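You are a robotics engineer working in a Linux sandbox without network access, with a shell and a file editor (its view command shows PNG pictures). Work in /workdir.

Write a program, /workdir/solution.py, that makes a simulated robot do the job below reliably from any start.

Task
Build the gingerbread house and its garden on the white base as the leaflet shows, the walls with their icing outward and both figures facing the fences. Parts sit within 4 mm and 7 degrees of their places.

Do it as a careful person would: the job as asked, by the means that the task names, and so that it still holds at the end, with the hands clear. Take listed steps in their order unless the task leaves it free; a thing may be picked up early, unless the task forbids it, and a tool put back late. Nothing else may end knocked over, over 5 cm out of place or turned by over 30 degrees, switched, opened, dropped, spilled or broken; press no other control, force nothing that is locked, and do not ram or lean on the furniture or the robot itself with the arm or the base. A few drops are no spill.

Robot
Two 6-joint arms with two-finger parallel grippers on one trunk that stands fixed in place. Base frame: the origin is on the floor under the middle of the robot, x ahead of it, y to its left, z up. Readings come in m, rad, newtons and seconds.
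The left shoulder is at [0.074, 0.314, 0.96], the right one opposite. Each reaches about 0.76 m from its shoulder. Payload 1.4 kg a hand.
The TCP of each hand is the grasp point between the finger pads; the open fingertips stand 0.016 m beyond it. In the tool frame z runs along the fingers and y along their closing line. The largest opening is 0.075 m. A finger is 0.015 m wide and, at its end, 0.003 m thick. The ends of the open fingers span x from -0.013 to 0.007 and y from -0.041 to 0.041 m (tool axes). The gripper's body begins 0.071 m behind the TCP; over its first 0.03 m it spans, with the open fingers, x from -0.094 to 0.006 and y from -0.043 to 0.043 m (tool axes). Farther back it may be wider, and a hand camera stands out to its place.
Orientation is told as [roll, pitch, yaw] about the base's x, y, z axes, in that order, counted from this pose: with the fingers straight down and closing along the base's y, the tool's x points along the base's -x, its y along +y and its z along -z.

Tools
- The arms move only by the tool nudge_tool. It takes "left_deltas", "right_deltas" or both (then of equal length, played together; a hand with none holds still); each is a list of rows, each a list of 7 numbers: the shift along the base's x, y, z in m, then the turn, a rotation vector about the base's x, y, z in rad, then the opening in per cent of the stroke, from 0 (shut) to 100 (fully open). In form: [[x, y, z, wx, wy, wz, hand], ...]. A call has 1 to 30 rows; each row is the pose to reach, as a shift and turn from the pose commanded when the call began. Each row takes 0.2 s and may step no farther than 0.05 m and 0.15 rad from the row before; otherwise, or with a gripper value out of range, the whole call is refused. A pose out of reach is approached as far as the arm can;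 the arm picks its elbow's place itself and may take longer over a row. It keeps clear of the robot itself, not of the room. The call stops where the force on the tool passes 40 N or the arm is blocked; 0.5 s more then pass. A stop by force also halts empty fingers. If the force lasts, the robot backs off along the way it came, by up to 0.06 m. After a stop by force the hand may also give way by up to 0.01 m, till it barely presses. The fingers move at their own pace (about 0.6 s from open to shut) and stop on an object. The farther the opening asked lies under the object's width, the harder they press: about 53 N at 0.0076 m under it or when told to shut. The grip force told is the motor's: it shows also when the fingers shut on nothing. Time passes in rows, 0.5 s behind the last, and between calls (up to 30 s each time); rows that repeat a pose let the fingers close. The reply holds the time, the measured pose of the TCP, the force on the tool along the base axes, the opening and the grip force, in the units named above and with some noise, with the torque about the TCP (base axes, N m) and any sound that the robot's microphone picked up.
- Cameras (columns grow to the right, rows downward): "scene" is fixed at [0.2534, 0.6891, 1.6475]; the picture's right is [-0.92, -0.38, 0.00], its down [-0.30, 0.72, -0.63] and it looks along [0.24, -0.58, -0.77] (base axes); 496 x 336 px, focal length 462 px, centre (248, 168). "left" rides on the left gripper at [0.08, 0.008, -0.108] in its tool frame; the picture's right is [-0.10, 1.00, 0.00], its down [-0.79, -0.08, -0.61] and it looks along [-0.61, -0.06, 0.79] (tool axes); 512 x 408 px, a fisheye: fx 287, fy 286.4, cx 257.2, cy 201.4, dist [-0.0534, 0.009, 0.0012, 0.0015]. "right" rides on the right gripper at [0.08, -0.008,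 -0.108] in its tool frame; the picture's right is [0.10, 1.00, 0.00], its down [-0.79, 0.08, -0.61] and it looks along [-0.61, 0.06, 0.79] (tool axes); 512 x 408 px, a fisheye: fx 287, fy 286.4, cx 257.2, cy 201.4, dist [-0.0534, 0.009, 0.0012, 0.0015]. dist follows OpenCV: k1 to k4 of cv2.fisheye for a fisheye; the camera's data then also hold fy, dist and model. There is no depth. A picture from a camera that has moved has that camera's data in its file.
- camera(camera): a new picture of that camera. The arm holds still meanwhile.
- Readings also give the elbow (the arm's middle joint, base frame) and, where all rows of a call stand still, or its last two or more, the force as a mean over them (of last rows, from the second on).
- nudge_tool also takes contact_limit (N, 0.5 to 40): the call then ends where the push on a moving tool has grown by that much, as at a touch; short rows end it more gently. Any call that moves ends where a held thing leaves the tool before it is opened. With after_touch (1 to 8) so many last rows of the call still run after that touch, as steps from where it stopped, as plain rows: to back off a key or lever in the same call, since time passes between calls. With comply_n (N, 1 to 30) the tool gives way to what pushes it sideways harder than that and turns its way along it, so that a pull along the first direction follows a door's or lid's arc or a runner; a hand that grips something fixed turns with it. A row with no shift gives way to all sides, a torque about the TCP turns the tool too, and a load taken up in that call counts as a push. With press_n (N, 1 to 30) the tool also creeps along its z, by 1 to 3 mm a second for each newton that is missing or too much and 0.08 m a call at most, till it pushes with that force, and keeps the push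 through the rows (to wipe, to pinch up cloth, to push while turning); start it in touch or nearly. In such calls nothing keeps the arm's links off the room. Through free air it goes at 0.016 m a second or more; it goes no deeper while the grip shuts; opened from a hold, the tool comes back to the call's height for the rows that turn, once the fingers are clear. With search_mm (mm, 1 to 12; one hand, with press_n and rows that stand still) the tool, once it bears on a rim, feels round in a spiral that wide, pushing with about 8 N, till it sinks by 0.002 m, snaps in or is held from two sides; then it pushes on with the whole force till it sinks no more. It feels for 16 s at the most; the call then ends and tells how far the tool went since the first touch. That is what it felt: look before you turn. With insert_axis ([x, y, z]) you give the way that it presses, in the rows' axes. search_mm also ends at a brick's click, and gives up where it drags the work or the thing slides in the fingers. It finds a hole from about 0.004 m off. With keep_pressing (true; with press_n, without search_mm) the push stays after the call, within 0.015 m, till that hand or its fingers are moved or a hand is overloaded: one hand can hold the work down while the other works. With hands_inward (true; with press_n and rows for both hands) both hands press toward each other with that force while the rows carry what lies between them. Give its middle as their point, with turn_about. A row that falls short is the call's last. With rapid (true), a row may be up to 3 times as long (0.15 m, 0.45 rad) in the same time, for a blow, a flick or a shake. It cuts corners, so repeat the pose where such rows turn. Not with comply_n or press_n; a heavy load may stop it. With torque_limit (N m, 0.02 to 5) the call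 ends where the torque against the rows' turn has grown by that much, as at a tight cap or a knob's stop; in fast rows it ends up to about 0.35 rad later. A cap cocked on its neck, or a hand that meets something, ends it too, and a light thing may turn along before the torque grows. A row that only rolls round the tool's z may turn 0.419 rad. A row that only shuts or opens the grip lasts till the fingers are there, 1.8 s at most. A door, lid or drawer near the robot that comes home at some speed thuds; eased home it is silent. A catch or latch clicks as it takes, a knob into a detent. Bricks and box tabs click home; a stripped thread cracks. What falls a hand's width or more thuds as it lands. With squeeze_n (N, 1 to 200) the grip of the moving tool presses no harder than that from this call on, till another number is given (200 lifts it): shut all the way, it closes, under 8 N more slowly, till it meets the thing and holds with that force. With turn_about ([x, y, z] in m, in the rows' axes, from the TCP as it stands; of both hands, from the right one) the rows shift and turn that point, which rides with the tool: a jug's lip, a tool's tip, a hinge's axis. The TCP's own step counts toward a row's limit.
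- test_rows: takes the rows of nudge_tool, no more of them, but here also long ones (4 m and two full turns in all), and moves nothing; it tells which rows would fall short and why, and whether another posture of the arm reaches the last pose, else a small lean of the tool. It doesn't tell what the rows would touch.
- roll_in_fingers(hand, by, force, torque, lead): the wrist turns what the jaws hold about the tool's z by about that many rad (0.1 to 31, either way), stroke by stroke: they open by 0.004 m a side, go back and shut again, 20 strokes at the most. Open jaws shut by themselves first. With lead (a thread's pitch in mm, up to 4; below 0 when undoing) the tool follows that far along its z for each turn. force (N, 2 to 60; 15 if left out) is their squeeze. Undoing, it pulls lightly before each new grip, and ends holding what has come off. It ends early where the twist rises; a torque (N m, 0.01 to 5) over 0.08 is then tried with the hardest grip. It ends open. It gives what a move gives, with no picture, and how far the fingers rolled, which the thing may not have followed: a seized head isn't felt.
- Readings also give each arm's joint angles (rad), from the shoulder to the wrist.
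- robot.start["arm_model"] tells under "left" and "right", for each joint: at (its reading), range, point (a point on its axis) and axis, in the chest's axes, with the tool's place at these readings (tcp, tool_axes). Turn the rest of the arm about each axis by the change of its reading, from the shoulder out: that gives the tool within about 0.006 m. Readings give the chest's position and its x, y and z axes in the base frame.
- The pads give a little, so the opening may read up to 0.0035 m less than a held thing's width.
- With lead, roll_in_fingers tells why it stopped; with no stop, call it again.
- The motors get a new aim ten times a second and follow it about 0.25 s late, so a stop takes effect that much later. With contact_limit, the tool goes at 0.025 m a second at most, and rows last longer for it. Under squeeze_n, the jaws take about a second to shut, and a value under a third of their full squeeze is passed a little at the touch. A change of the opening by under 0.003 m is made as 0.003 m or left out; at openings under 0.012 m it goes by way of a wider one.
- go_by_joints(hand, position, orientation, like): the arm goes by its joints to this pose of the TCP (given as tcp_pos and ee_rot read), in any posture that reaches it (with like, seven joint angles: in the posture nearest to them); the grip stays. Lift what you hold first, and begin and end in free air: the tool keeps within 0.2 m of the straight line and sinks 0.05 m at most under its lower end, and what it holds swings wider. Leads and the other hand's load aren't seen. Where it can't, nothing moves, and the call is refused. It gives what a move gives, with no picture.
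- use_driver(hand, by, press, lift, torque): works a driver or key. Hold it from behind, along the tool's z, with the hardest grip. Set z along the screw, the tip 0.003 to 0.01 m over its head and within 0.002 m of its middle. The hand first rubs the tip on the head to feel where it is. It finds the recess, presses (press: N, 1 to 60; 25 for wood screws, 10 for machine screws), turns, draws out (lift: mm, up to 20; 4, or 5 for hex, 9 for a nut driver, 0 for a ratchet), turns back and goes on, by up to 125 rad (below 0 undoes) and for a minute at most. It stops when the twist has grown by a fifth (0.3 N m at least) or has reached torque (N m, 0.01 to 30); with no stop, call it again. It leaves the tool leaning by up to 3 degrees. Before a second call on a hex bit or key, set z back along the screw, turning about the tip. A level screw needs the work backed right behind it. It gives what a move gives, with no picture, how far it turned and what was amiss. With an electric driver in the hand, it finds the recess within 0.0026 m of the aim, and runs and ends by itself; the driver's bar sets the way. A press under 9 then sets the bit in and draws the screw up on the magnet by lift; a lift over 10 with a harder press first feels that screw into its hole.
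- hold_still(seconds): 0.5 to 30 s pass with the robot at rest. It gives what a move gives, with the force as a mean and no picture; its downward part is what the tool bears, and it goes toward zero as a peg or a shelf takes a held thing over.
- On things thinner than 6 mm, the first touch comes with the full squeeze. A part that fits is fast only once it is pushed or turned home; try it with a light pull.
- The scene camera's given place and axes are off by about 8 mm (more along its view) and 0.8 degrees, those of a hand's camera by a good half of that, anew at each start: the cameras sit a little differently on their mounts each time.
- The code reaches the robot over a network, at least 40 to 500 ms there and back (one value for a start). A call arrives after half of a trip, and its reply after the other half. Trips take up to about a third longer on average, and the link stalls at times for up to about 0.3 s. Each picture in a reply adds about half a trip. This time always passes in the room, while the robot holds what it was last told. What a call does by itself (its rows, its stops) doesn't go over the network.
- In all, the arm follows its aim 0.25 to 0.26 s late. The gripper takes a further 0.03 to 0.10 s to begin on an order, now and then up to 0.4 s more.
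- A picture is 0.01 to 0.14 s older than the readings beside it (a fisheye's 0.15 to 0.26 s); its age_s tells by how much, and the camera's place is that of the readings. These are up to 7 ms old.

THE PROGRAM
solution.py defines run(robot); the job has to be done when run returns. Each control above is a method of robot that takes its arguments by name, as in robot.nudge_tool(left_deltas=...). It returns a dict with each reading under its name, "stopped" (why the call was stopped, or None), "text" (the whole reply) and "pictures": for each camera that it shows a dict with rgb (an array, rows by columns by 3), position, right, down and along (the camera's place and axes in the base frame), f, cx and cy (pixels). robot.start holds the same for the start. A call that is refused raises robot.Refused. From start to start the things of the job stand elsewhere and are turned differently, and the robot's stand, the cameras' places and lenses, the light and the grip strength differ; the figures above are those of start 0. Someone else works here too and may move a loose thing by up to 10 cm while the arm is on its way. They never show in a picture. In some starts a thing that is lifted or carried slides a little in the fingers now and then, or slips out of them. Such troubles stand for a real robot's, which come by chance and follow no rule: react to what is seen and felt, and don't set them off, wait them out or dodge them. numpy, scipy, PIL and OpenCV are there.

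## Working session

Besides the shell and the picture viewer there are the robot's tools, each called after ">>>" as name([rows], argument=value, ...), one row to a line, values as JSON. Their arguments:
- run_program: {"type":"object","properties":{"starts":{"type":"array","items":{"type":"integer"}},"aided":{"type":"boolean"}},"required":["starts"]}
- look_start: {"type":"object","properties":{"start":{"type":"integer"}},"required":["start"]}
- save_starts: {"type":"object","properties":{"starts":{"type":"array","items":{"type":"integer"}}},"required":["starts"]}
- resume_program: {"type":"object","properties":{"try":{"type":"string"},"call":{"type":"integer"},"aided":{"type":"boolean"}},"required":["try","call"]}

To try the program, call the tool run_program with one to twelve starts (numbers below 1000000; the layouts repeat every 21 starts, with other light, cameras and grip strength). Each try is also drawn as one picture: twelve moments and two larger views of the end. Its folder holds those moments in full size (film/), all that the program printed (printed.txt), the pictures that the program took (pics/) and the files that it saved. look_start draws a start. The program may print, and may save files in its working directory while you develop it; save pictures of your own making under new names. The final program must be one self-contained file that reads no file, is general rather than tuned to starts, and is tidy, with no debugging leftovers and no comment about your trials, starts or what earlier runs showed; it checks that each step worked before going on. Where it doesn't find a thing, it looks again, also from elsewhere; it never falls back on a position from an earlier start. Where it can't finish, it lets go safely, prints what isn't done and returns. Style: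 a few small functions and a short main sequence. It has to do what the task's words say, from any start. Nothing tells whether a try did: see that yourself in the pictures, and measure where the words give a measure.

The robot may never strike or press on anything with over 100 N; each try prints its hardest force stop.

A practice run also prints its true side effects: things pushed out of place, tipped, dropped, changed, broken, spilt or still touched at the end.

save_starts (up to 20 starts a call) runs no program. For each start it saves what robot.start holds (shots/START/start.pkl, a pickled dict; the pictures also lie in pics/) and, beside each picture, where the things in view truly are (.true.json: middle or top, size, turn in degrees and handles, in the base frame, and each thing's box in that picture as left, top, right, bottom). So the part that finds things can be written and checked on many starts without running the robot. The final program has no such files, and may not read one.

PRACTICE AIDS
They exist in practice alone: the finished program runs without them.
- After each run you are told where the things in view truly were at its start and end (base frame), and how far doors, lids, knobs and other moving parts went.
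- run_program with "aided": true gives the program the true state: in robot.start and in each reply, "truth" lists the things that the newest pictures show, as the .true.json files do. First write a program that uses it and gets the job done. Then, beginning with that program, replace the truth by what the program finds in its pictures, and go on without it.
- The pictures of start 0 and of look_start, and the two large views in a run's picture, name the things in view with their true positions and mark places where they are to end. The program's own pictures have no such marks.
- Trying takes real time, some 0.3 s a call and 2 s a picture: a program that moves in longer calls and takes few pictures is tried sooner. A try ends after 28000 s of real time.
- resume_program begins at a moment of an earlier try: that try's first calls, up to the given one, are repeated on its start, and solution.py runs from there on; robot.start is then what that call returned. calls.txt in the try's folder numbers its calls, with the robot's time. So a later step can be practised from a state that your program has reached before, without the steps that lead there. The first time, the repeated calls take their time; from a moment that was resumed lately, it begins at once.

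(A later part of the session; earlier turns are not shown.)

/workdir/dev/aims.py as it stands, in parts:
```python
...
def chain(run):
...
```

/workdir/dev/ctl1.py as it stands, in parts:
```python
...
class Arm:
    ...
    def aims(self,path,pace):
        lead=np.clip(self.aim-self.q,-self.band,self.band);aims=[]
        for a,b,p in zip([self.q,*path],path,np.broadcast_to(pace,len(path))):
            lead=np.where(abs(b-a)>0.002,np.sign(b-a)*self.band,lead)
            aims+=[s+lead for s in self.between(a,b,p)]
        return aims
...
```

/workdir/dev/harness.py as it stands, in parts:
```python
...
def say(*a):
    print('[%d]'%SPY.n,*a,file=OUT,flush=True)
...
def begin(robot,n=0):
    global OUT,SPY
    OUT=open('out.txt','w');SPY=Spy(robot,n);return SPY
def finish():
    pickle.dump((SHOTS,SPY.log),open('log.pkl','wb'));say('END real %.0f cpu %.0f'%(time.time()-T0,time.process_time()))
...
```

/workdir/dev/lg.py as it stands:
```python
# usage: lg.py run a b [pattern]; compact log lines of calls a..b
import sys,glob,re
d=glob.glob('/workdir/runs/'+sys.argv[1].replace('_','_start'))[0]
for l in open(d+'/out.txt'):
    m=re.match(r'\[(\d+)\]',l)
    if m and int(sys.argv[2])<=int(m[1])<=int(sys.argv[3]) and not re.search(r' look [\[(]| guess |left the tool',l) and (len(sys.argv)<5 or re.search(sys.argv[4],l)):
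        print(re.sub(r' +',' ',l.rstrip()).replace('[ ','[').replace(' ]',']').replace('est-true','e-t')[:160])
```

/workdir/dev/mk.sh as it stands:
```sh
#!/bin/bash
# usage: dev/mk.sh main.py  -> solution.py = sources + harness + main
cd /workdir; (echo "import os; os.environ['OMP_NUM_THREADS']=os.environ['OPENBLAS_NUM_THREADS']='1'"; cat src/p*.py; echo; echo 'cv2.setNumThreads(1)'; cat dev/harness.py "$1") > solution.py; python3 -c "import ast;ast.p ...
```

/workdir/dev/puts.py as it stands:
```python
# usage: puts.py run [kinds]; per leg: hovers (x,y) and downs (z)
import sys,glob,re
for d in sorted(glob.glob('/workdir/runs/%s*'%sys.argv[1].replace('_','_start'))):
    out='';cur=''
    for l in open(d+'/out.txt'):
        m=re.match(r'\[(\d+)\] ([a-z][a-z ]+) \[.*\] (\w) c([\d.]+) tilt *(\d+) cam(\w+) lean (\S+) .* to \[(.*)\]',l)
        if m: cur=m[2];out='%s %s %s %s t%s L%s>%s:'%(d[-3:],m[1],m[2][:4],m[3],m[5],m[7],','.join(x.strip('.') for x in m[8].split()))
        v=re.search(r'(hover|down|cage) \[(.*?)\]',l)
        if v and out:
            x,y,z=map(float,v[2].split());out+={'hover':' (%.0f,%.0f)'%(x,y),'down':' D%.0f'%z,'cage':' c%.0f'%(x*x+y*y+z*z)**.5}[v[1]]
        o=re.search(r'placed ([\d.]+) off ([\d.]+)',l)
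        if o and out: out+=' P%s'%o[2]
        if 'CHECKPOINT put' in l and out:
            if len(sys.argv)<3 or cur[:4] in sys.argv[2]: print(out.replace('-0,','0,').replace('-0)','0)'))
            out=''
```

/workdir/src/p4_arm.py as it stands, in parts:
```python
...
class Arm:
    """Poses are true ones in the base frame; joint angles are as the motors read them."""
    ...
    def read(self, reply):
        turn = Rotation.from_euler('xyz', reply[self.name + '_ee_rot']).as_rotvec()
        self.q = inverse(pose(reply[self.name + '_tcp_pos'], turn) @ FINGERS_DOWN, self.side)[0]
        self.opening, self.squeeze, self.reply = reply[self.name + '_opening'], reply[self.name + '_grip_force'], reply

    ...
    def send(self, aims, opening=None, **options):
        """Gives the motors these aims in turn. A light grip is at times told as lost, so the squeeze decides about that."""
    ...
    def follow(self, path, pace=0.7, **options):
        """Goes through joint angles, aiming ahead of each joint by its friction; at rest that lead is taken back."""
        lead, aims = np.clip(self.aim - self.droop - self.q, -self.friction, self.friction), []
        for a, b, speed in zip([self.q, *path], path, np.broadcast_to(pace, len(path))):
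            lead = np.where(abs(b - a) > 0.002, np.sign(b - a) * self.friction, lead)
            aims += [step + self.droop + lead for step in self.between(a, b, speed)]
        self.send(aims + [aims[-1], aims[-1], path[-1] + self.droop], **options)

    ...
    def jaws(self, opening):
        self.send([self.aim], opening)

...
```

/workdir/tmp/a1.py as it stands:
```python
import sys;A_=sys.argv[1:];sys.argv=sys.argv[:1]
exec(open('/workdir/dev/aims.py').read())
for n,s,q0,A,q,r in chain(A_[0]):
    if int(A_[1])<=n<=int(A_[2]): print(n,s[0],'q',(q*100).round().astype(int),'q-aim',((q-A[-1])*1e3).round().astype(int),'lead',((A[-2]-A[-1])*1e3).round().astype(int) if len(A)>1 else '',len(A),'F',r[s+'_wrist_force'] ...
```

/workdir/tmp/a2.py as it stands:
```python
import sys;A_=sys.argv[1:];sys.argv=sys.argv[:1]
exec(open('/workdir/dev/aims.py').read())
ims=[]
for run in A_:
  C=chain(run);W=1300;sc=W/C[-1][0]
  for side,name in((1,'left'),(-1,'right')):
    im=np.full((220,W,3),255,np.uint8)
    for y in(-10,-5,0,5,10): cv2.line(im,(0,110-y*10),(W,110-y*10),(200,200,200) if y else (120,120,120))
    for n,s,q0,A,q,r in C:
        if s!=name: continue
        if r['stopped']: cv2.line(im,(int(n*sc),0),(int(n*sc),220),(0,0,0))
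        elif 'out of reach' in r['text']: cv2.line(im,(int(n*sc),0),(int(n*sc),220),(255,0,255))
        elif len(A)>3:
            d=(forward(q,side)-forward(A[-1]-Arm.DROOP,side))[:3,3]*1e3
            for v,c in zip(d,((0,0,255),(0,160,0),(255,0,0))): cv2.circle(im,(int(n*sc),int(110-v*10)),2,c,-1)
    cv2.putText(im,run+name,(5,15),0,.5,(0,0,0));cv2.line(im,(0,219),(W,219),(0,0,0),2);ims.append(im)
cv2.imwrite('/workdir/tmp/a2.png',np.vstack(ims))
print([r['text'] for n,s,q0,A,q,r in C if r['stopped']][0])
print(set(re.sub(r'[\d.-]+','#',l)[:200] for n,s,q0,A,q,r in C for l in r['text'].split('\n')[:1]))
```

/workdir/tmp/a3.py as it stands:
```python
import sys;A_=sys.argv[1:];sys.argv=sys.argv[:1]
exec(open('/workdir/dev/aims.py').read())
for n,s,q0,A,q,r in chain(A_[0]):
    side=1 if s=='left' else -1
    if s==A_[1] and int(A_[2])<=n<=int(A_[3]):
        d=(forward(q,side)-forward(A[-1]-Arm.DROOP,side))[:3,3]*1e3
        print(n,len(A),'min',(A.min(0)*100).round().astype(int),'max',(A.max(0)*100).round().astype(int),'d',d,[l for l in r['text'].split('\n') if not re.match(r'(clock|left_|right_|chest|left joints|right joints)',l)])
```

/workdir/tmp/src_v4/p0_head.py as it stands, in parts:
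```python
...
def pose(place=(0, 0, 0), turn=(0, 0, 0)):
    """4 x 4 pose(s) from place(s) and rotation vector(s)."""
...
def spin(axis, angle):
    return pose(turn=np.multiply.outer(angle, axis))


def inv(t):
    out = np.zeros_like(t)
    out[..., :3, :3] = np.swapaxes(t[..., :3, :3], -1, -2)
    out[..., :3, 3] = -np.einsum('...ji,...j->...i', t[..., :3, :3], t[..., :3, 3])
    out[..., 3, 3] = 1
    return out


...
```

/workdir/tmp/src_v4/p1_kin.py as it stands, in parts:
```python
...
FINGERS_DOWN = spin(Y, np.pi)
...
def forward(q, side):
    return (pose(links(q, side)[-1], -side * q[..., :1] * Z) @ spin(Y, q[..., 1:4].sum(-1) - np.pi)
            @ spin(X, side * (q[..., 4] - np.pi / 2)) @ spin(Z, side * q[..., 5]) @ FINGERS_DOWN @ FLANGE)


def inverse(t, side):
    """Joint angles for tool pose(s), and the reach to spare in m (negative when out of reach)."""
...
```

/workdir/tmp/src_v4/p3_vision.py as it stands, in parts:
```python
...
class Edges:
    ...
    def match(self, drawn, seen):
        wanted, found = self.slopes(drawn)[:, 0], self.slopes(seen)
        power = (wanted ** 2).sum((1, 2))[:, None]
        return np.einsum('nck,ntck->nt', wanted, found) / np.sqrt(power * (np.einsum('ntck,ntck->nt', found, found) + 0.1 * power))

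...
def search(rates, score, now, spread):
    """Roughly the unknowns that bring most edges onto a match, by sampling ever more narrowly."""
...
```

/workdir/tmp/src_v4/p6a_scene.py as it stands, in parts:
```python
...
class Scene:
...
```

View /workdir/tmp/raw.png

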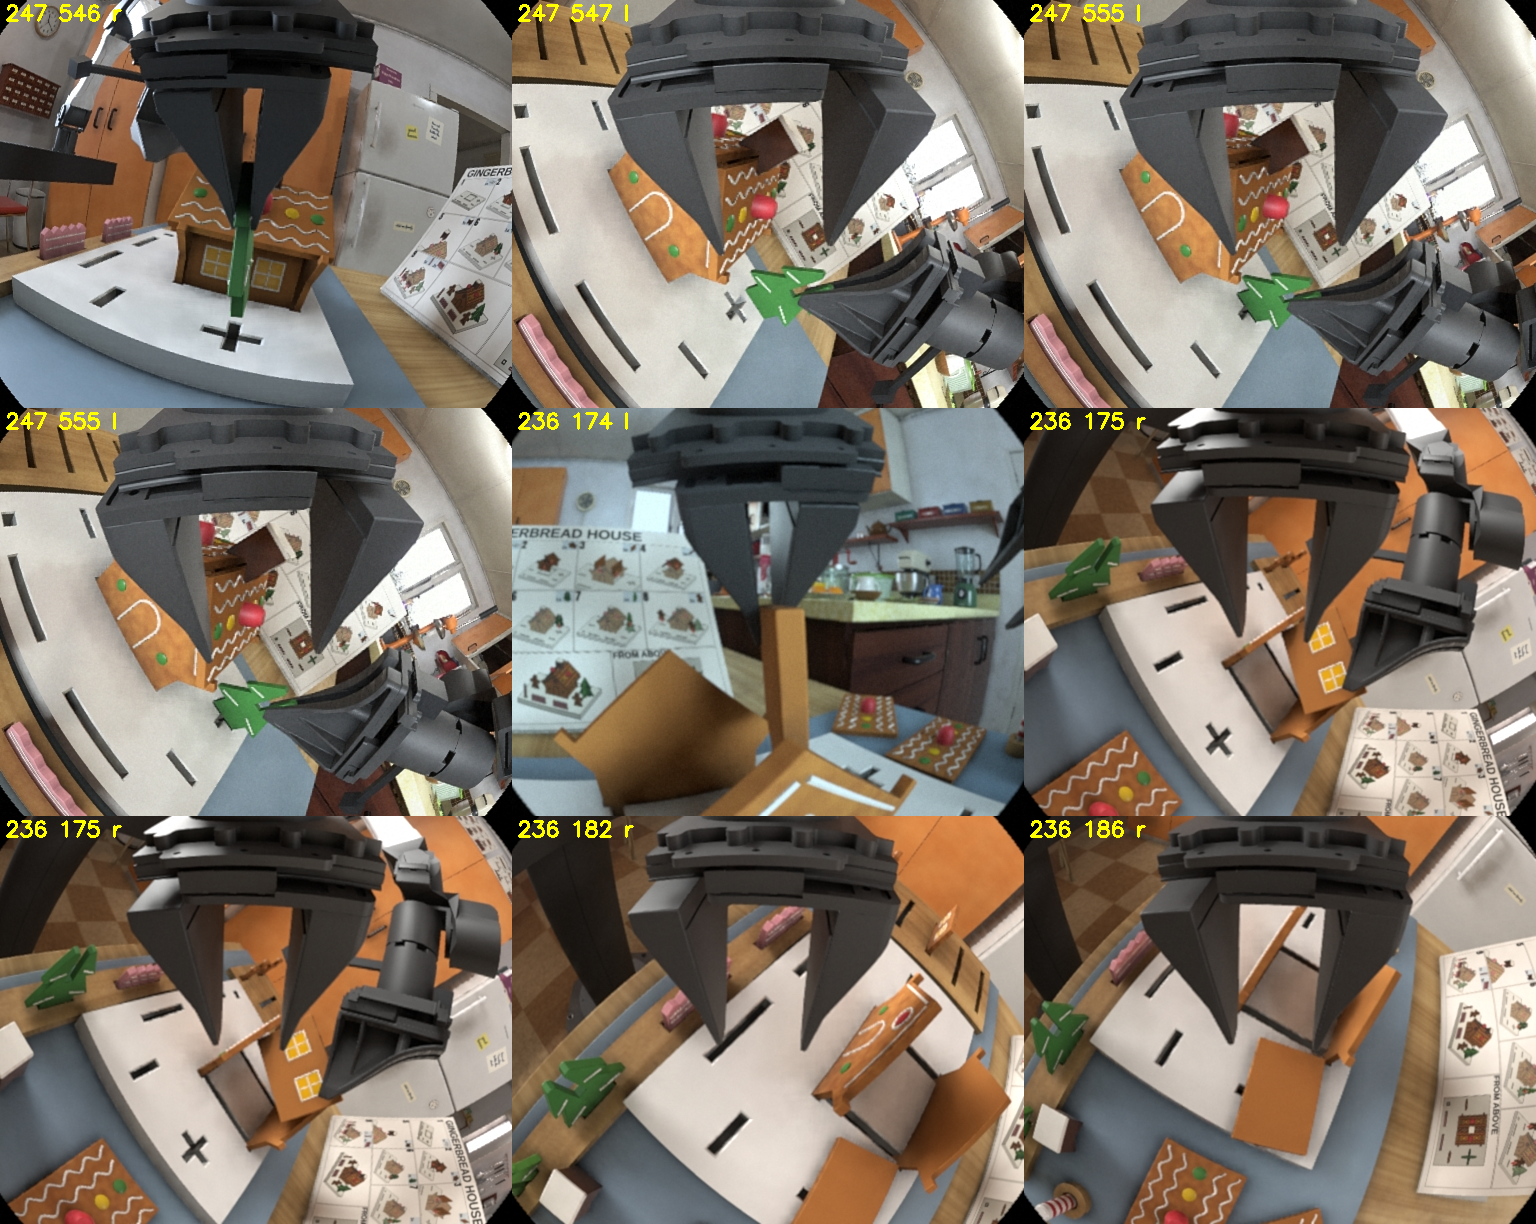

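```bash
cd /workdir; python3 dev/lg.py 040_247 555 580 'stir|down|hover'; python3 tmp/a1.py 040_247 553 562;  python3 tmp/a3.py 040_247 right 538 562 | cut -c1-200; python3 tmp/a3.py 040_236 left 169 178 | cut -c1-300; grep -i "broken" -r runs/040_start236/*.txt | head -3 | cut -c1-400; python3 tmp/a2.py 040_247 040_243 >/dev/null
```

```text
[555] hover [-0.1 0.4 16.1] [0.2 -0. 0.3]
[557] stir [9.4 2.7 15.4] [0.9 -2.1 0.4]
[559] stir [15.6 4. 14.4] [1.3 -3.3 0.5]
[564] down [20.5 5.9 17.2] [0.2 -4.3 0.4]
[567] hover [-1.1 1. 19.] [0.3 0.2 -0.1]
[569] stir [10.3 0.8 17.] [0.7 -2.2 0.1]
[571] stir [17. 3.1 16.6] [1.4 -3.9 0.3]
[576] down [23.4 3.9 18.6] [0.4 -5.1 0.1]
553 r q [  14  115   76   96   72 -146] q-aim [ -1  16 -11  -2  -4   3] lead [ 6 14 18 -9 11  4] 14 F [-2.0, 0.0, -1.2] 
556 r q [  14  115   76   94   72 -146] q-aim [ -1   6 -28   3  -3   4] lead [ -2  12 -18   8   1   0] 29 F [3.1, -1.0, -0.6] 
557 r q [  14  115   78   90   71 -145] q-aim [ -2  -1 -14  -4 -10   9] lead [ 0 12 18 -8  1  2] 9 F [-2.6, -0.7, -0.1] 
558 r q [  14  115   78   89   69 -146] q-aim [ 7 -9 -5 -5 -6 18] lead [ 1 -6 12 -7  0  1] 30 F [-5.5, 0.1, 0.1] 
559 r q [  14  116   78   88   71 -145] q-aim [ -2  10 -32   2  -7   6] lead [  6 -12  18  -8  11   5] 13 F [-0.4, -0.1, 0.0] 
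560 r q [  15  122   65   91   71 -144] q-aim [  6  -4 -11  -7  11  18] lead [ 2 -5 10 -8  1  4] 30 F [-7.6, 0.3, -0.1] 
561 r q [  15  113   83   83   70 -146] q-aim [ -5   0 -21  -1 -19   4] lead [ 0 -6 11 -6  0  0] 30 F [-7.2, -0.5, 0.4] 
562 r q [  14  116   76   86   70 -146] q-aim [  0   8 -37  11  -8   5] lead [  6  12 -18   8  11  -5] 9 F [2.0, -0.2, -0.2] 
538 9 min [   4   58  183   61   67 -157] max [   6   61  188   70   71 -152] d [2.6 0.4 3.8] []
539 9 min [   3   57  183   61   68 -158] max [   6   61  188   70   71 -153] d [3.7 0.8 3.3] []
540 9 min [   3   57  183   62   68 -158] max [   6   61  188   70   72 -152] d [3.8 0.8 3.3] []
541 1 min [   6   60  186   63   71 -153] max [   6   60  186   63   71 -153] d [4.1 0.9 3.2] []
542 7 min [   6   50  180   67   71 -153] max [   6   56  184   76   71 -153] d [6.4 1.2 3.9] []
543 17 min [   6   52   67   75   71 -153] max [  15  115  182  107   74 -145] d [ 3.8  0.1 -1.4] []
548 12 min [  12  111   68   98   69 -148] max [  15  116   76  107   73 -145] d [3.3 0.3 3.1] []
549 14 min [  12  111   66   96   69 -149] max [  15  116   77  107   73 -146] d [4.  0.3 4.2] []
550 14 min [  12  111   66   97   69 -149] max [  15  116   77  107   73 -146] d [ 5.9 -0.4  6.7] []
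553 14 min [  12  110   68   96   69 -149] max [  15  115   79  106   73 -146] d [ 2.8  0.1 -1. ] []
556 29 min [  14  106   77   87   72 -146] max [  15  115   93   95   72 -146] d [6.9 0.7 8.9] []
557 9 min [  15  115   79   90   72 -146] max [  15  116   81   93   72 -146] d [5.6 1.1 9.6] []
558 30 min [  13  110   72   83   70 -148] max [  16  119   89   92   73 -144] d [ 3.1  5.5 11.2] []
559 13 min [  14  113   74   87   70 -147] max [  15  118   83   92   72 -146] d [7.6 1.1 8.7] []
560 30 min [  14  110   66   79   70 -146] max [  17  123   90   92   72 -143] d [4.8 3.  9. ] []
561 30 min [  12  109   64   79   69 -149] max [  15  124   93   93   72 -145] d [ 7.1  0.8 12.2] []
562 9 min [  14  114   78   83   71 -147] max [  15  117   84   86   72 -146] d [ 6.7  2.  10.9] []
169 1 min [  -4   96  120  107   68 -165] max [  -4   96  120  107   68 -165] d [1.  1.  1.9] []
170 7 min [  -4   89  113  111   68 -165] max [  -4   93  118  119   68 -165] d [ 1.1  0.7 -0.2] []
171 27 min [  -7   68   41   65   68 -169] max [ 52 125 111 151 150   8] d [-0.8 -1.5 -2.4] []
176 11 min [ 51  96  44  27 149   7] max [ 70 124 106  65 169  10] d [-1.4 -0.4  5.1] []
177 1 min [ 70  97 108  27 170   9] max [ 70  97 108  27 170   9] d [-0.1 -1.1  2.7] []
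178 13 min [ 71  76 111  22 170   9] max [ 72  93 131  26 171  10] d [ 0.1 -2.   1.3] []
```

View /workdir/tmp/a2.png

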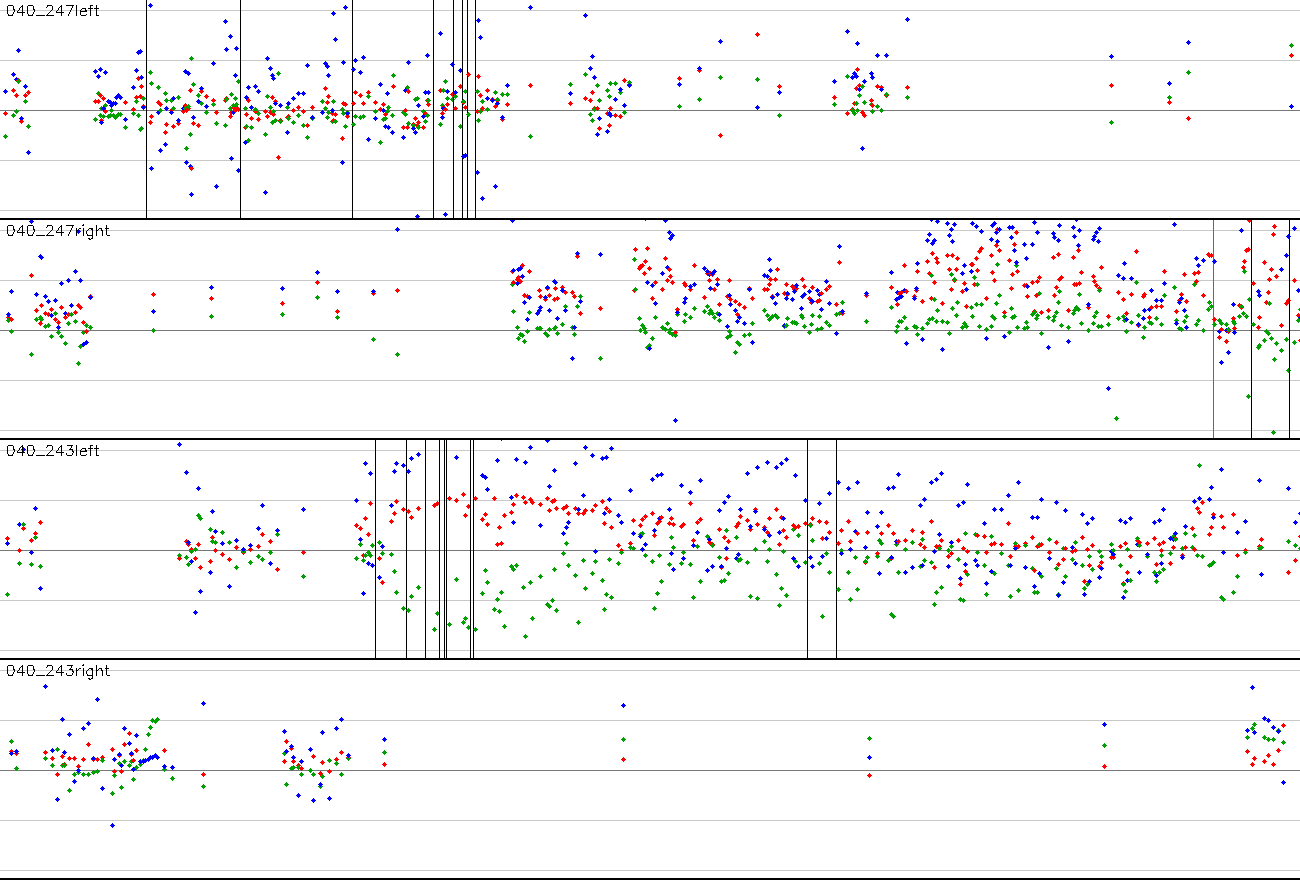

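```bash
cd /workdir; python3 tmp/a3.py 040_247 right 40 352 | awk '$2>12' | cut -c1-130; cat > dev/x1.py <<'EOF'
def run(robot):
    robot=begin(robot)
    try:
        S=Scene(robot);a=S.arms[1];side=-1
        def resid(tag):
            # mean of the readings after coming from both sides
            q=a.aim.copy();ds=[]
            for s in (1,-1):
                a.send([q+s*0.05]*2+[q+s*0.02,q,q,q]);ds.append(a.q-q)
            d=(forward(q+np.mean(ds,0)-Arm.DROOP,side)-forward(q,side))[:3,3]*1e3
            say(tag,d,'joints',np.mean(ds,0)*1e3)
        def sync(tag):
            T=forward(a.aim,side);t0=a.reply['clock'];q0=a.q
            r=robot.go_by_joints(hand='right',position=T[:3,3].tolist(),orientation=Rotation.from_matrix((T@inv(FINGERS_DOWN))[:3,:3]).as_euler('xyz').tolist(),like=list(a.reply['right_joint angles']))
            a.read(r);a.sent=T
            say(tag,'t %.1f'%(r['clock']-t0),'moved',(a.q-q0)*1e3,'left',(a.q-a.aim)*1e3,[l for l in r['text'].split('\n') if not re.match(r'(clock|left_|right_|chest|left joints|right joints)',l)])
        A=inverse(pose((0.35,-0.3,1.0))@FINGERS_DOWN,side)[0];B=inverse(pose((0.55,-0.1,0.98),(0,-0.5,0))@spin(Z,1.0)@FINGERS_DOWN,side)[0]
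        a.follow([A]);resid('A0')
        for k in range(4): a.follow([B]);a.follow([A])
        resid('A after 8 follows')
        for k in range(4): a.send([B]);a.send([A])
        a.send([A]*2);resid('A after 8 bare sends')
        sync('sync');resid('A after sync');sync('sync');sync('sync')
        for k in range(6): a.send([B]);a.send([B]);a.send([A+0.3]);a.send([A])
        resid('A after more bare sends')
        sync('sync');resid('A after sync')
        a.follow([B]);resid('B');sync('sync');resid('B after sync')
        a.sent=pose((0.006,-0.004,0.005))@a.sent;resid('B with false belief');sync('sync');resid('B after sync')
        a.jaws(0.02);sync('sync');say(a.opening)
        r=robot.test_rows(right_deltas=[[0.3,0,0,0,0,0,50]]);say(r['text'] if isinstance(r,dict) else r)
    except Exception: say(traceback.format_exc())
    finally: finish()
EOF
dev/mk.sh dev/x1.py
```

```text
41 15 min [ 30  64 109  65 133 176] max [ 35  86 154 113 203 187] d [1.6 0.6 4.9] []
43 19 min [ 31  42 110  15 126  79] max [ 34  85 199 112 134 186] d [1.5 1.6 2.5] []
45 19 min [  8  44 113  16 127  80] max [ 32  98 198  38 138 182] d [1.8 0.8 5.9] []
47 30 min [  9  97  91  37 135 -78] max [ 16 109 114  52 137 181] d [ 2.5 -3.3  9.9] []
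48 15 min [  17  109   82   53  134 -176] max [ 19 113  90  58 135 -87] d [ 2.3 -1.6  4.9] []
50 13 min [  18   92   84   57  135 -176] max [  32  112  108  101  181 -163] d [ 0.7 -0.2 -1.4] []
52 15 min [  32   86  107   67  180 -164] max [ 61  93 141 100 245 -85] d [-0.2  0.5 -1.2] []
54 25 min [-73   9 140  68 156 -86] max [ 60  88 168 137 244 -72] d [3.3 0.2 3.2] []
92 24 min [-73  10 166  17 109 -73] max [ 22  34 187 136 157  38] d [ 3.6 -0.1  1.8] []
127 24 min [-73   9 166  18 110 -74] max [ 21  32 186 137 158  37] d [3.1 1.3 4.2] []
169 29 min [-73  10 167 -17 157 -73] max [ 58  16 229 136 168 175] d [2.6 1.5 4.1] []
190 29 min [-73   9 166 -16 156 -74] max [ 57  14 228 137 167 174] d [4.7 3.2 5.7] []
202 25 min [ -72   10  124   79   98 -140] max [ 17  68 167 136 157 -72] d [1.9 1.3 3.8] []
224 26 min [ -73    9  124   80   99 -140] max [ 17  66 168 137 158 -72] d [ 3.6 -1.   3.8] []
238 30 min [ -73   10  160   50   91 -187] max [ 16  44 166 136 157 -73] d [ 4.  -2.5 10. ] []
307 30 min [   3   43  104   51   92 -186] max [ 15  89 160  99 126  45] d [ 5.9  4.5 11. ] []
308 20 min [ -3  91  73 101 127  54] max [  3 115 102 126 145 177] d [4.7 1.8 6. ] []
317 15 min [ -2  92  71 118 144 152] max [ 30 118  97 138 144 177] d [5.9 1.7 3.3] []
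343 30 min [ 28  84  73  88 143 -75] max [ 63 106 127 132 186 151] d [ 3.7  0.2 -2.9] []
344 13 min [  64   76  129   74  187 -144] max [ 73  83 144  87 199 -82] d [ 3.4 -0.4  0.2] []
346 20 min [  12   75  121   76   77 -175] max [  73   84  142  113  197 -144] d [7.4 2.4 7.6] []
348 28 min [ -73    9  123  104   77 -174] max [ 13  83 170 137 157 -73] d [1.7 3.4 2.8] []
```

>>> run_program(starts=[247], aided=true)

```text
start 247: the program ran to its end; ended at 159 s after 72 calls; force stops 0; side effects: none; picture: runs/041_start247/film.png
truly, at the start (base frame, m): gingerbread gable middle [0.685, 0.245, 0.807], turned -90.0 degrees; gingerbread wall middle [0.575, 0.245, 0.784], turned -90.0 degrees; gingerbread roof panel middle [0.587, -0.248, 0.764], turned 0.0 degrees; gingerbread figure middle [0.46, 0.287, 0.787], turned -90.0 degrees; wafer fence middle [0.43, 0.055, 0.772], turned -90.0 degrees; gingerbread gable middle [0.63, 0.245, 0.807], turned -90.0 degrees; gingerbread wall middle [0.52, 0.245, 0.784], turned -90.0 degrees; gingerbread roof panel middle [0.757, -0.237, 0.763], turned -9.0 degrees; gingerbread figure middle [0.46, 0.203, 0.787], turned -90.0 degrees; wafer fence middle [0.43, -0.055, 0.772], turned -90.0 degrees; chocolate chimney middle [0.483, -0.199, 0.772], turned 79.0 degrees; forked tree half middle [0.43, -0.165, 0.792], turned -90.0 degrees; pointed tree half middle [0.43, -0.268, 0.799], turned -90.0 degrees; peppermint stick middle [0.5, -0.285, 0.787], turned -90.0 degrees
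truly, at the end (base frame, m): gingerbread gable middle [0.685, 0.245, 0.807], turned -90.0 degrees; gingerbread wall middle [0.575, 0.245, 0.784], turned -90.0 degrees; gingerbread roof panel middle [0.587, -0.248, 0.764], turned 0.0 degrees; gingerbread figure middle [0.46, 0.287, 0.787], turned -90.0 degrees; wafer fence middle [0.43, 0.055, 0.772], turned -90.0 degrees; gingerbread gable middle [0.63, 0.245, 0.807], turned -90.0 degrees; gingerbread wall middle [0.52, 0.245, 0.784], turned -90.0 degrees; gingerbread roof panel middle [0.757, -0.237, 0.763], turned -9.0 degrees; gingerbread figure middle [0.46, 0.203, 0.787], turned -90.0 degrees; wafer fence middle [0.43, -0.055, 0.772], turned -90.0 degrees; chocolate chimney middle [0.483, -0.199, 0.772], turned 79.0 degrees; forked tree half middle [0.43, -0.165, 0.792], turned -90.0 degrees; pointed tree half middle [0.43, -0.268, 0.799], turned -90.0 degrees; peppermint stick middle [0.5, -0.285, 0.787], turned -90.0 degrees; grooved house base middle [0.61, 0.0, 0.763], turned -90.0 degrees; pastry board middle [0.57, 0.0, 0.754], turned -90.0 degrees
```

```bash
cd /workdir; cat runs/041_start247/out.txt | cut -c1-250
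```

```text
[3] A0 [-1.7 -0.3 -1.6] joints [-1.   0.4 -2.6  4.7  0.3  1.5]
[13] A after 8 follows [-1.3 -0.2 -2.3] joints [-0.4  5.1 -4.8  5.8 -0.3 -2.4]
[24] A after 8 bare sends [-0.8 -0.9 -3.3] joints [-3.2  4.1 -0.3 -0.8 -0.8 -2.2]
[25] sync t 0.9 moved [ 6.2 -0.7  0.6  1.   0.1  4.2] left [ -4.8 -11.   -8.4  -8.6 -10.2  -8.8] []
[27] A after sync [-0.4 -0.8 -3.1] joints [-2.8  5.7 -2.9  0.3 -0.7 -1.8]
[28] sync t 0.9 moved [-0.2  0.3 -0.5  2.2 -2.9  1.8] left [ -8.2  -5.2 -10.1  -5.6 -11.2  -8.2] []
[29] sync t 0.9 moved [ 0.5 -1.2  1.9 -0.7 -0.  -1.5] left [ -7.6  -6.5  -8.1  -6.3 -11.2  -9.6] []
[55] A after more bare sends [-1.2  0.3 -3. ] joints [ 1.6  0.9  2.5 -1.8  1.3  1.6]
[56] sync t 0.9 moved [-0.  -0.4  0.5 -0.1 -0.  -0. ] left [-5.7 -9.7 -5.  -4.2 -7.1 -7.7] []
[58] A after sync [-1.6 -0.4 -2.6] joints [-1.6  0.4  1.8  0.4 -0.1 -0.1]
[61] B [-0.1 -0.  -6.2] joints [-0.9  3.1  4.2 -6.1 -2.8  0.5]
[62] sync t 0.9 moved [ 0.2 -3.4 10.8 -4.   1.6  1.3] left [ -5.2 -19.3   4.6 -13.4 -11.6  -5.4] []
[64] B after sync [-0.3 -1.2 -4.9] joints [-1.7  5.1 -5.1  3.8 -0.6 -2.4]
[66] B with false belief [ -7.7   2.9 -13.3] joints [ 12.5 -24.   78.4 -36.4   4.6  11.9]
[67] sync t 0.9 moved [ -5.2  30.5 -72.3  40.9   2.1   0.5] left [ -0.3 -14.6  10.1  -5.3  -3.7   2.1] []
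[69] B after sync [-1.5 -2.2 -4.9] joints [-1.6 -4.  11.6 -2.3  1.8 -2.7]
[71] sync t 0.9 moved [ 0.5  1.  -1.4  0.5  0.2  0.5] left [ -7.  -11.3   7.7  -3.2  -5.6  -6.1] []
[71] 0.0198
[72] right hand would fall short: row 1 (row 1: the arm can't take that pose from this posture; short by 0.283 m and 0.0 rad; no clear posture reaches the last pose from here)
[72] END real 106 cpu 1
```

```bash
cd /workdir; cat > tmp/a4.py <<'EOF'
import sys;A_=sys.argv[1:];sys.argv=sys.argv[:1]
exec(open('/workdir/dev/aims.py').read())
for d in sorted(glob.glob('/workdir/runs/%s*'%A_[0])):
    run=d.split('/')[-1].replace('start','');c=0
    for n,s,q0,A,q,r in chain(run):
        c+=bool(r['stopped'])
        m=re.search(r'out of reach.*?row (\d+) \((.*)',r['text'])
        if m: print(run,n,s[0],(A[min(int(m[1]),len(A))-1]*100).round().astype(int),m[2][:110])
    print(run,'stops',c)
EOF
python3 tmp/a4.py 040; python3 dev/puts.py 040 wall | grep -v '>35,\|>-90,245\|>-35,245' | cut -c1-150; python3 - <<'EOF'
import re,glob,numpy as np
R=[]
for f in glob.glob('/workdir/runs/040_*/out.txt'):
    cur=''
    for l in open(f):
        m=re.match(r'\[\d+\] ([a-z][a-z ]+) \[',l)
        if m: cur=m[1]
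        h=re.search(r'hold ([\d.]+) (?:([\d.]+) )?[\d.]+ N.*tilt (\d+)/(\d+)',l)
        if h and max(float(h[1]),float(h[2] or 0))<0.42 and abs(int(h[3])-int(h[4]))<10: R.append((f[-11:-8],l.split()[0],cur[:5],h[1],h[2]))
print(len(R),R[:60])
EOF
```

```text
040_231 stops 1
040_232 stops 3
040_233 518 l [  2 -67 251  73 110  11] row 12: the arm would meet the robot's body; short by 0.014 m and 0.035 rad)
040_233 stops 0
040_236 stops 1
040_240 stops 0
040_241 stops 5
040_243 stops 10
040_244 stops 2
040_246 stops 1
040_247 727 r [  8 148  34 111  73 156] row 1: the arm can't take that pose from this posture; short by 0.02 m and 0.035 rad)
040_247 stops 10
040_249 477 l [ 84 -85 255  68 192  44] row 16: the arm would meet the robot's body; short by 0.013 m and 0.052 rad)
040_249 stops 1
040_250 stops 4
236 175 wall l t50 L0/0>-44,-80:
23 [('247', '[241]', 'wall', '0.38', '0.36'), ('247', '[247]', 'wall', '0.41', '0.34'), ('247', '[259]', 'wall', '0.37', '0.38'), ('247', '[525]', 'chimn', '0.41', '0.37'), ('247', '[720]', 'forke', '0.28', '0.39'), ('247', '[730]', 'forke', '0.08', '0.39'), ('240', '[253]', 'wall', '0.33', '0.37'), ('244', '[215]', 'wall', '0.36', '0.40'), ('249', '[254]', 'wall', '0.37', '0.33'), ('250', '[91]', 'gable', '0.24', '0.39'), ('250', '[102]', 'gable', '0.34', '0.38'), ('250', '[239]', 'wall', '0.32', '0.35'), ('241', '[158]', 'gable', '0.33', '0.39'), ('241', '[192]', 'gable', '0.24', '0.32'), ('241', '[387]', 'wall', '0.31', '0.22'), ('241', '[393]', 'wall', '0.38', '0.36'), ('232', '[90]', 'gable', '0.39', '0.40'), ('232', '[179]', 'wall', '0.38', '0.39'), ('233', '[563]', 'fence', '0.40', '0.40'), ('233', '[578]', 'fence', '0.40', '0.39'), ('233', '[598]', 'fence', '0.39', '0.41'), ('233', '[735]', 'fence', '0.40', '0.41'), ('233', '[760]',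 'fence', '0.39', '0.39')]
```

```bash
cd /workdir; grep -h "^\[[0-9]*\] \(wall\|gable\) \[" runs/040_start2{31,40,44,47,41}/out.txt | sed 's/  */ /g' | cut -c1-100; python3 - <<'EOF'
import json
print(open('/workdir/shots/0/pics/000_scene.true.json').read()[:700])
EOF
```

```text
[106] gable [ 0. 0. 80.] l c11.5 tilt 20 camup lean -15/18 open 33/41 to [84. 0.]
[159] gable [ 0. 0. 80.] l c11.3 tilt 20 camdn lean -21/-9 open 38/29 to [-14. 0.]
[230] wall [ 0. -32. 52.] l c6.4 tilt 50 camdn lean 0/-6 open 27/27 to [ 35. -44.]
[261] wall [ 0. 16. 52.] l c5.4 tilt 39 camdn lean -6/-3 open 26/25 to [35. 44.]
[62] gable [ 0. -30. 70.] l c18.5 tilt 59 camdn lean -9/-3 open 31/26 to [-14. 0.]
[96] gable [ 0. 0. 80.] r c11.6 tilt 0 camdn lean -3/12 open 26/32 to [-14. 0.]
[132] gable [ 0. 0. 80.] r c5.7 tilt 59 camdn lean 0/12 open 27/34 to [84. 0.]
[165] gable [ 0. 0. 80.] l c10.9 tilt 59 camdn lean -21/-3 open 38/26 to [-14. 0.]
[202] wall [ 0. 0. 52.] l c9.9 tilt 9 camdn lean 0/0 open 27/27 to [-90. 245.]
[229] wall [ 0. -16. 52.] r c6.9 tilt 39 camdn lean 12/-3 open 28/25 to [ 35. -44.]
[299] wall [ 0. 0. 52.] l c10.0 tilt 29 camup lean 0/0 open 27/27 to [-90. 245.]
[328] wall [ 0. 16. 52.] r c6.8 tilt 39 camdn lean -12/-3 open 27/25 to [35. 44.]
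[65] gable [ 0. -30. 70.] l c10.6 tilt 39 camdn lean -15/15 open 28/37 to [84. 0.]
[133] gable [ 0. 0. 80.] l c10.2 tilt 9 camup lean -21/-3 open 38/26 to [-14. 0.]
[166] wall [ 0. -16. 52.] l c4.6 tilt 39 camdn lean 0/0 open 27/27 to [ 35. -44.]
[195] wall [ 0. 16. 52.] l c5.1 tilt 39 camdn lean -6/-3 open 26/25 to [35. 44.]
[77] gable [ 0. 0. 80.] l c13.4 tilt 20 camup lean -18/21 open 34/42 to [84. 0.]
[132] gable [ 0. 0. 94.] l c30.8 tilt 59 camup lean 12/12 open 42/42 to [84. 0.]
[156] gable [ 0. 0. 80.] l c10.2 tilt 39 camdn lean -21/-3 open 38/26 to [-14. 0.]
[189] wall [ 0. -32. 52.] l c10.7 tilt 39 camdn lean 0/18 open 27/32 to [ 35. -44.]
[223] wall [ 0. 16. 52.] l c5.8 tilt 39 camdn lean -9/-3 open 26/25 to [35. 44.]
[97] gable [ 0. -30. 70.] l c9.2 tilt 9 camup lean -12/15 open 27/34 to [84. 0.]
[183] gable [ 1. -27. 54.] l c9.7 tilt 3 camup lean 3/3 open 26/26 to [ 20. 245.]
[203] gable [ 0. 0. 80.] l c5.5 tilt 39 camup lean 3/9 open 26/32 to [84. 0.]
[295] gable [ 0. -30. 70.] l c5.4 tilt 50 camdn lean -9/0 open 31/27 to [-14. 0.]
[329] wall [ 0. -16. 52.] l c8.6 tilt 39 camdn lean 0/6 open 27/26 to [ 35. -44.]
[369] wall [ 0. 0. 52.] l c5.5 tilt 29 camdn lean 6/-6 open 26/26 to [35. 44.]
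{"time_s": 0.0, "things": [{"name": "gingerbread gable", "centre": [0.685, 0.295, 0.807], "size": [0.143, 0.007, 0.11], "yaw": -90.0, "tilt": 0, "foot_top_z": [0.752, 0.862], "box": [116, 196, 153, 255]}, {"name": "gingerbread wall", "centre": [0.575, 0.295, 0.784], "size": [0.091, 0.007, 0.064], "yaw": -90.0, "tilt": 0, "foot_top_z": [0.752, 0.816], "box": [170, 221, 195, 271]}, {"name": "gingerbread roof panel", "centre": [0.555, -0.172, 0.764], "size": [0.076, 0.13, 0.024], "yaw": 96.0, "tilt": 0, "foot_top_z": [0.752, 0.776], "box": [243, 99, 296, 129]}, {"name": "gingerbread figure", "centre": [0.46, 0.337, 0.787], "size": [0.05, 0.007, 0.07], "yaw": -90.0, "tilt": 0, "foot_top_z": [0.7
```

```bash
cd /workdir; python3 dev/aims.py 040_243 151 156 | cut -c1-150; python3 dev/aims.py 040_247 138 142 | cut -c1-150
```

```text
151 l q-aim [ -0.3  14.  -19.1  10.6   2.5  -0.8] t 379.3
     1 -19 | [-6 -3  2  9 16 16 16  0] | 14
     2 -54 | [-30 -16  -4   4  10  10  10   0] | -19
     3 128 | [109  76  46  17 -10 -10 -10   0] | 11
152 l q-aim [  1.5   5.8  18.9 -14.9  -1.3   4.6] t 381.8
     1 0 | [-36   2   8  11  14  16  16  16   0] | 6
     2 -23 | [-10  -4   2   5   7  10  10  10   0] | 19
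     3 48 | [ 27  16   4  -1  -5 -10 -10 -10   0] | -15
153 l q-aim [  0.1   4.7 -26.1  17.4  -3.4   1.6] t 384.4
     1 10 | [-24 -34   0   6   9  11  14  14  14   0] | 5
     2 19 | [-14 -30  -4   2   5   7  10  10  10   0] | -26
     3 -18 | [18 46 17  6  1 -4 -9 -9 -9  0] | 17
154 l q-aim [  0.6  18.  -17.6   9.7   0.7  -2.8] t 386.9
     1 0 | [-37   3   9  11  14  17  17  17   0] | 18
     2 -29 | [-8 -2  4  6  9 12 12 12  0] | -18
     3 18 | [46 17  6  1 -4 -9 -9 -9  0] | 10
155 l q-aim [  0.3  10.7 -33.   14.7  -2.8  -0.5] t 389.5
     1 21 | [-18 -35   1   7  10  12  15  15  15   0] | 11
     2 -19 | [-8 -7 -1  5  7 10 13 13 13  0] | -33
     3 8 | [31 45 18  7  2 -3 -8 -8 -8  0] | 15
156 l q-aim [-1.   7.7  4.1 -1.5 -0.4 -3. ] t 392.4
     1 66 | [ 38  30  22  15   8   1  -8 -17 -17 -17   0] | 8
     2 -147 | [-111  -93  -75  -60  -44  -28   -7   15   15   15    0] | 4
     3 -3 | [-7 -8 -9 -9 -9 -9 -8 -7 -7 -7  0] | -2
138 l q-aim [ -0.1 -24.6  36.   -7.4   0.4  -1.1] t 386.7
     1 -210 | [-175 -153 -136 -119 -102  -78  -51  -35  -20   -2   16   16   16    0] | -25
     2 358 | [305 264 231 199 166 134  97  74  52  23  -5  -5  -5   0] | 36
     3 -152 | [-110  -72  -43  -15   14  -17  -20  -20  -19    8   12   12   12    0] | -7
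139 l q-aim [ -3.   21.3 -11.1   5.4  -5.3  -4.7] t 389.8
     1 -82 | [-41 -30 -18  -7  -1   5  10  16  16  16   0] | 21
     2 127 | [86 68 50 32 23 13  4 -5 -5 -5  0] | -11
     3 -18 | [-8 -4  0  4  6  8 10 12 12 12  0] | 5
140 l q-aim [-0.7  9.5 -6.7  9.1  0.5 -1.3] t 392.9
     1 26 | [-33 -71 -32 -21  -9  -4   2   8  14  14  14   0] | 9
     2 -12 | [40 95 68 50 32 23 14  5 -4 -4 -4  0] | -7
     3 2 | [-24 -34  -2   2   6   8  10  12  14  14  14   0] | 9
141 l q-aim [-2.  -2.9  4.6 10.6 -1.8 -4.9] t 396.1
     1 8 | [-41 -72 -32 -20  -9  -3   3   9  14  14  14   0] | -3
     2 -8 | [42 95 69 50 32 23 14  5 -4 -4 -4  0] | 5
     3 9 | [-20 -34  -2   2   6   8  10  12  14  14  14   0] | 11
142 l q-aim [ -1.4   3.  -15.9  22.   -3.4  -7.6] t 399.3
     1 -7 | [-49 -74 -29 -18  -6   0   5  11  17  17  17   0] | 3
     2 5 | [48 95 69 50 32 23 14  5 -4 -4 -4  0] | -16
     3 13 | [-18 -33  -3   1   5   7   9  11  13  13  13   0] | 22
```

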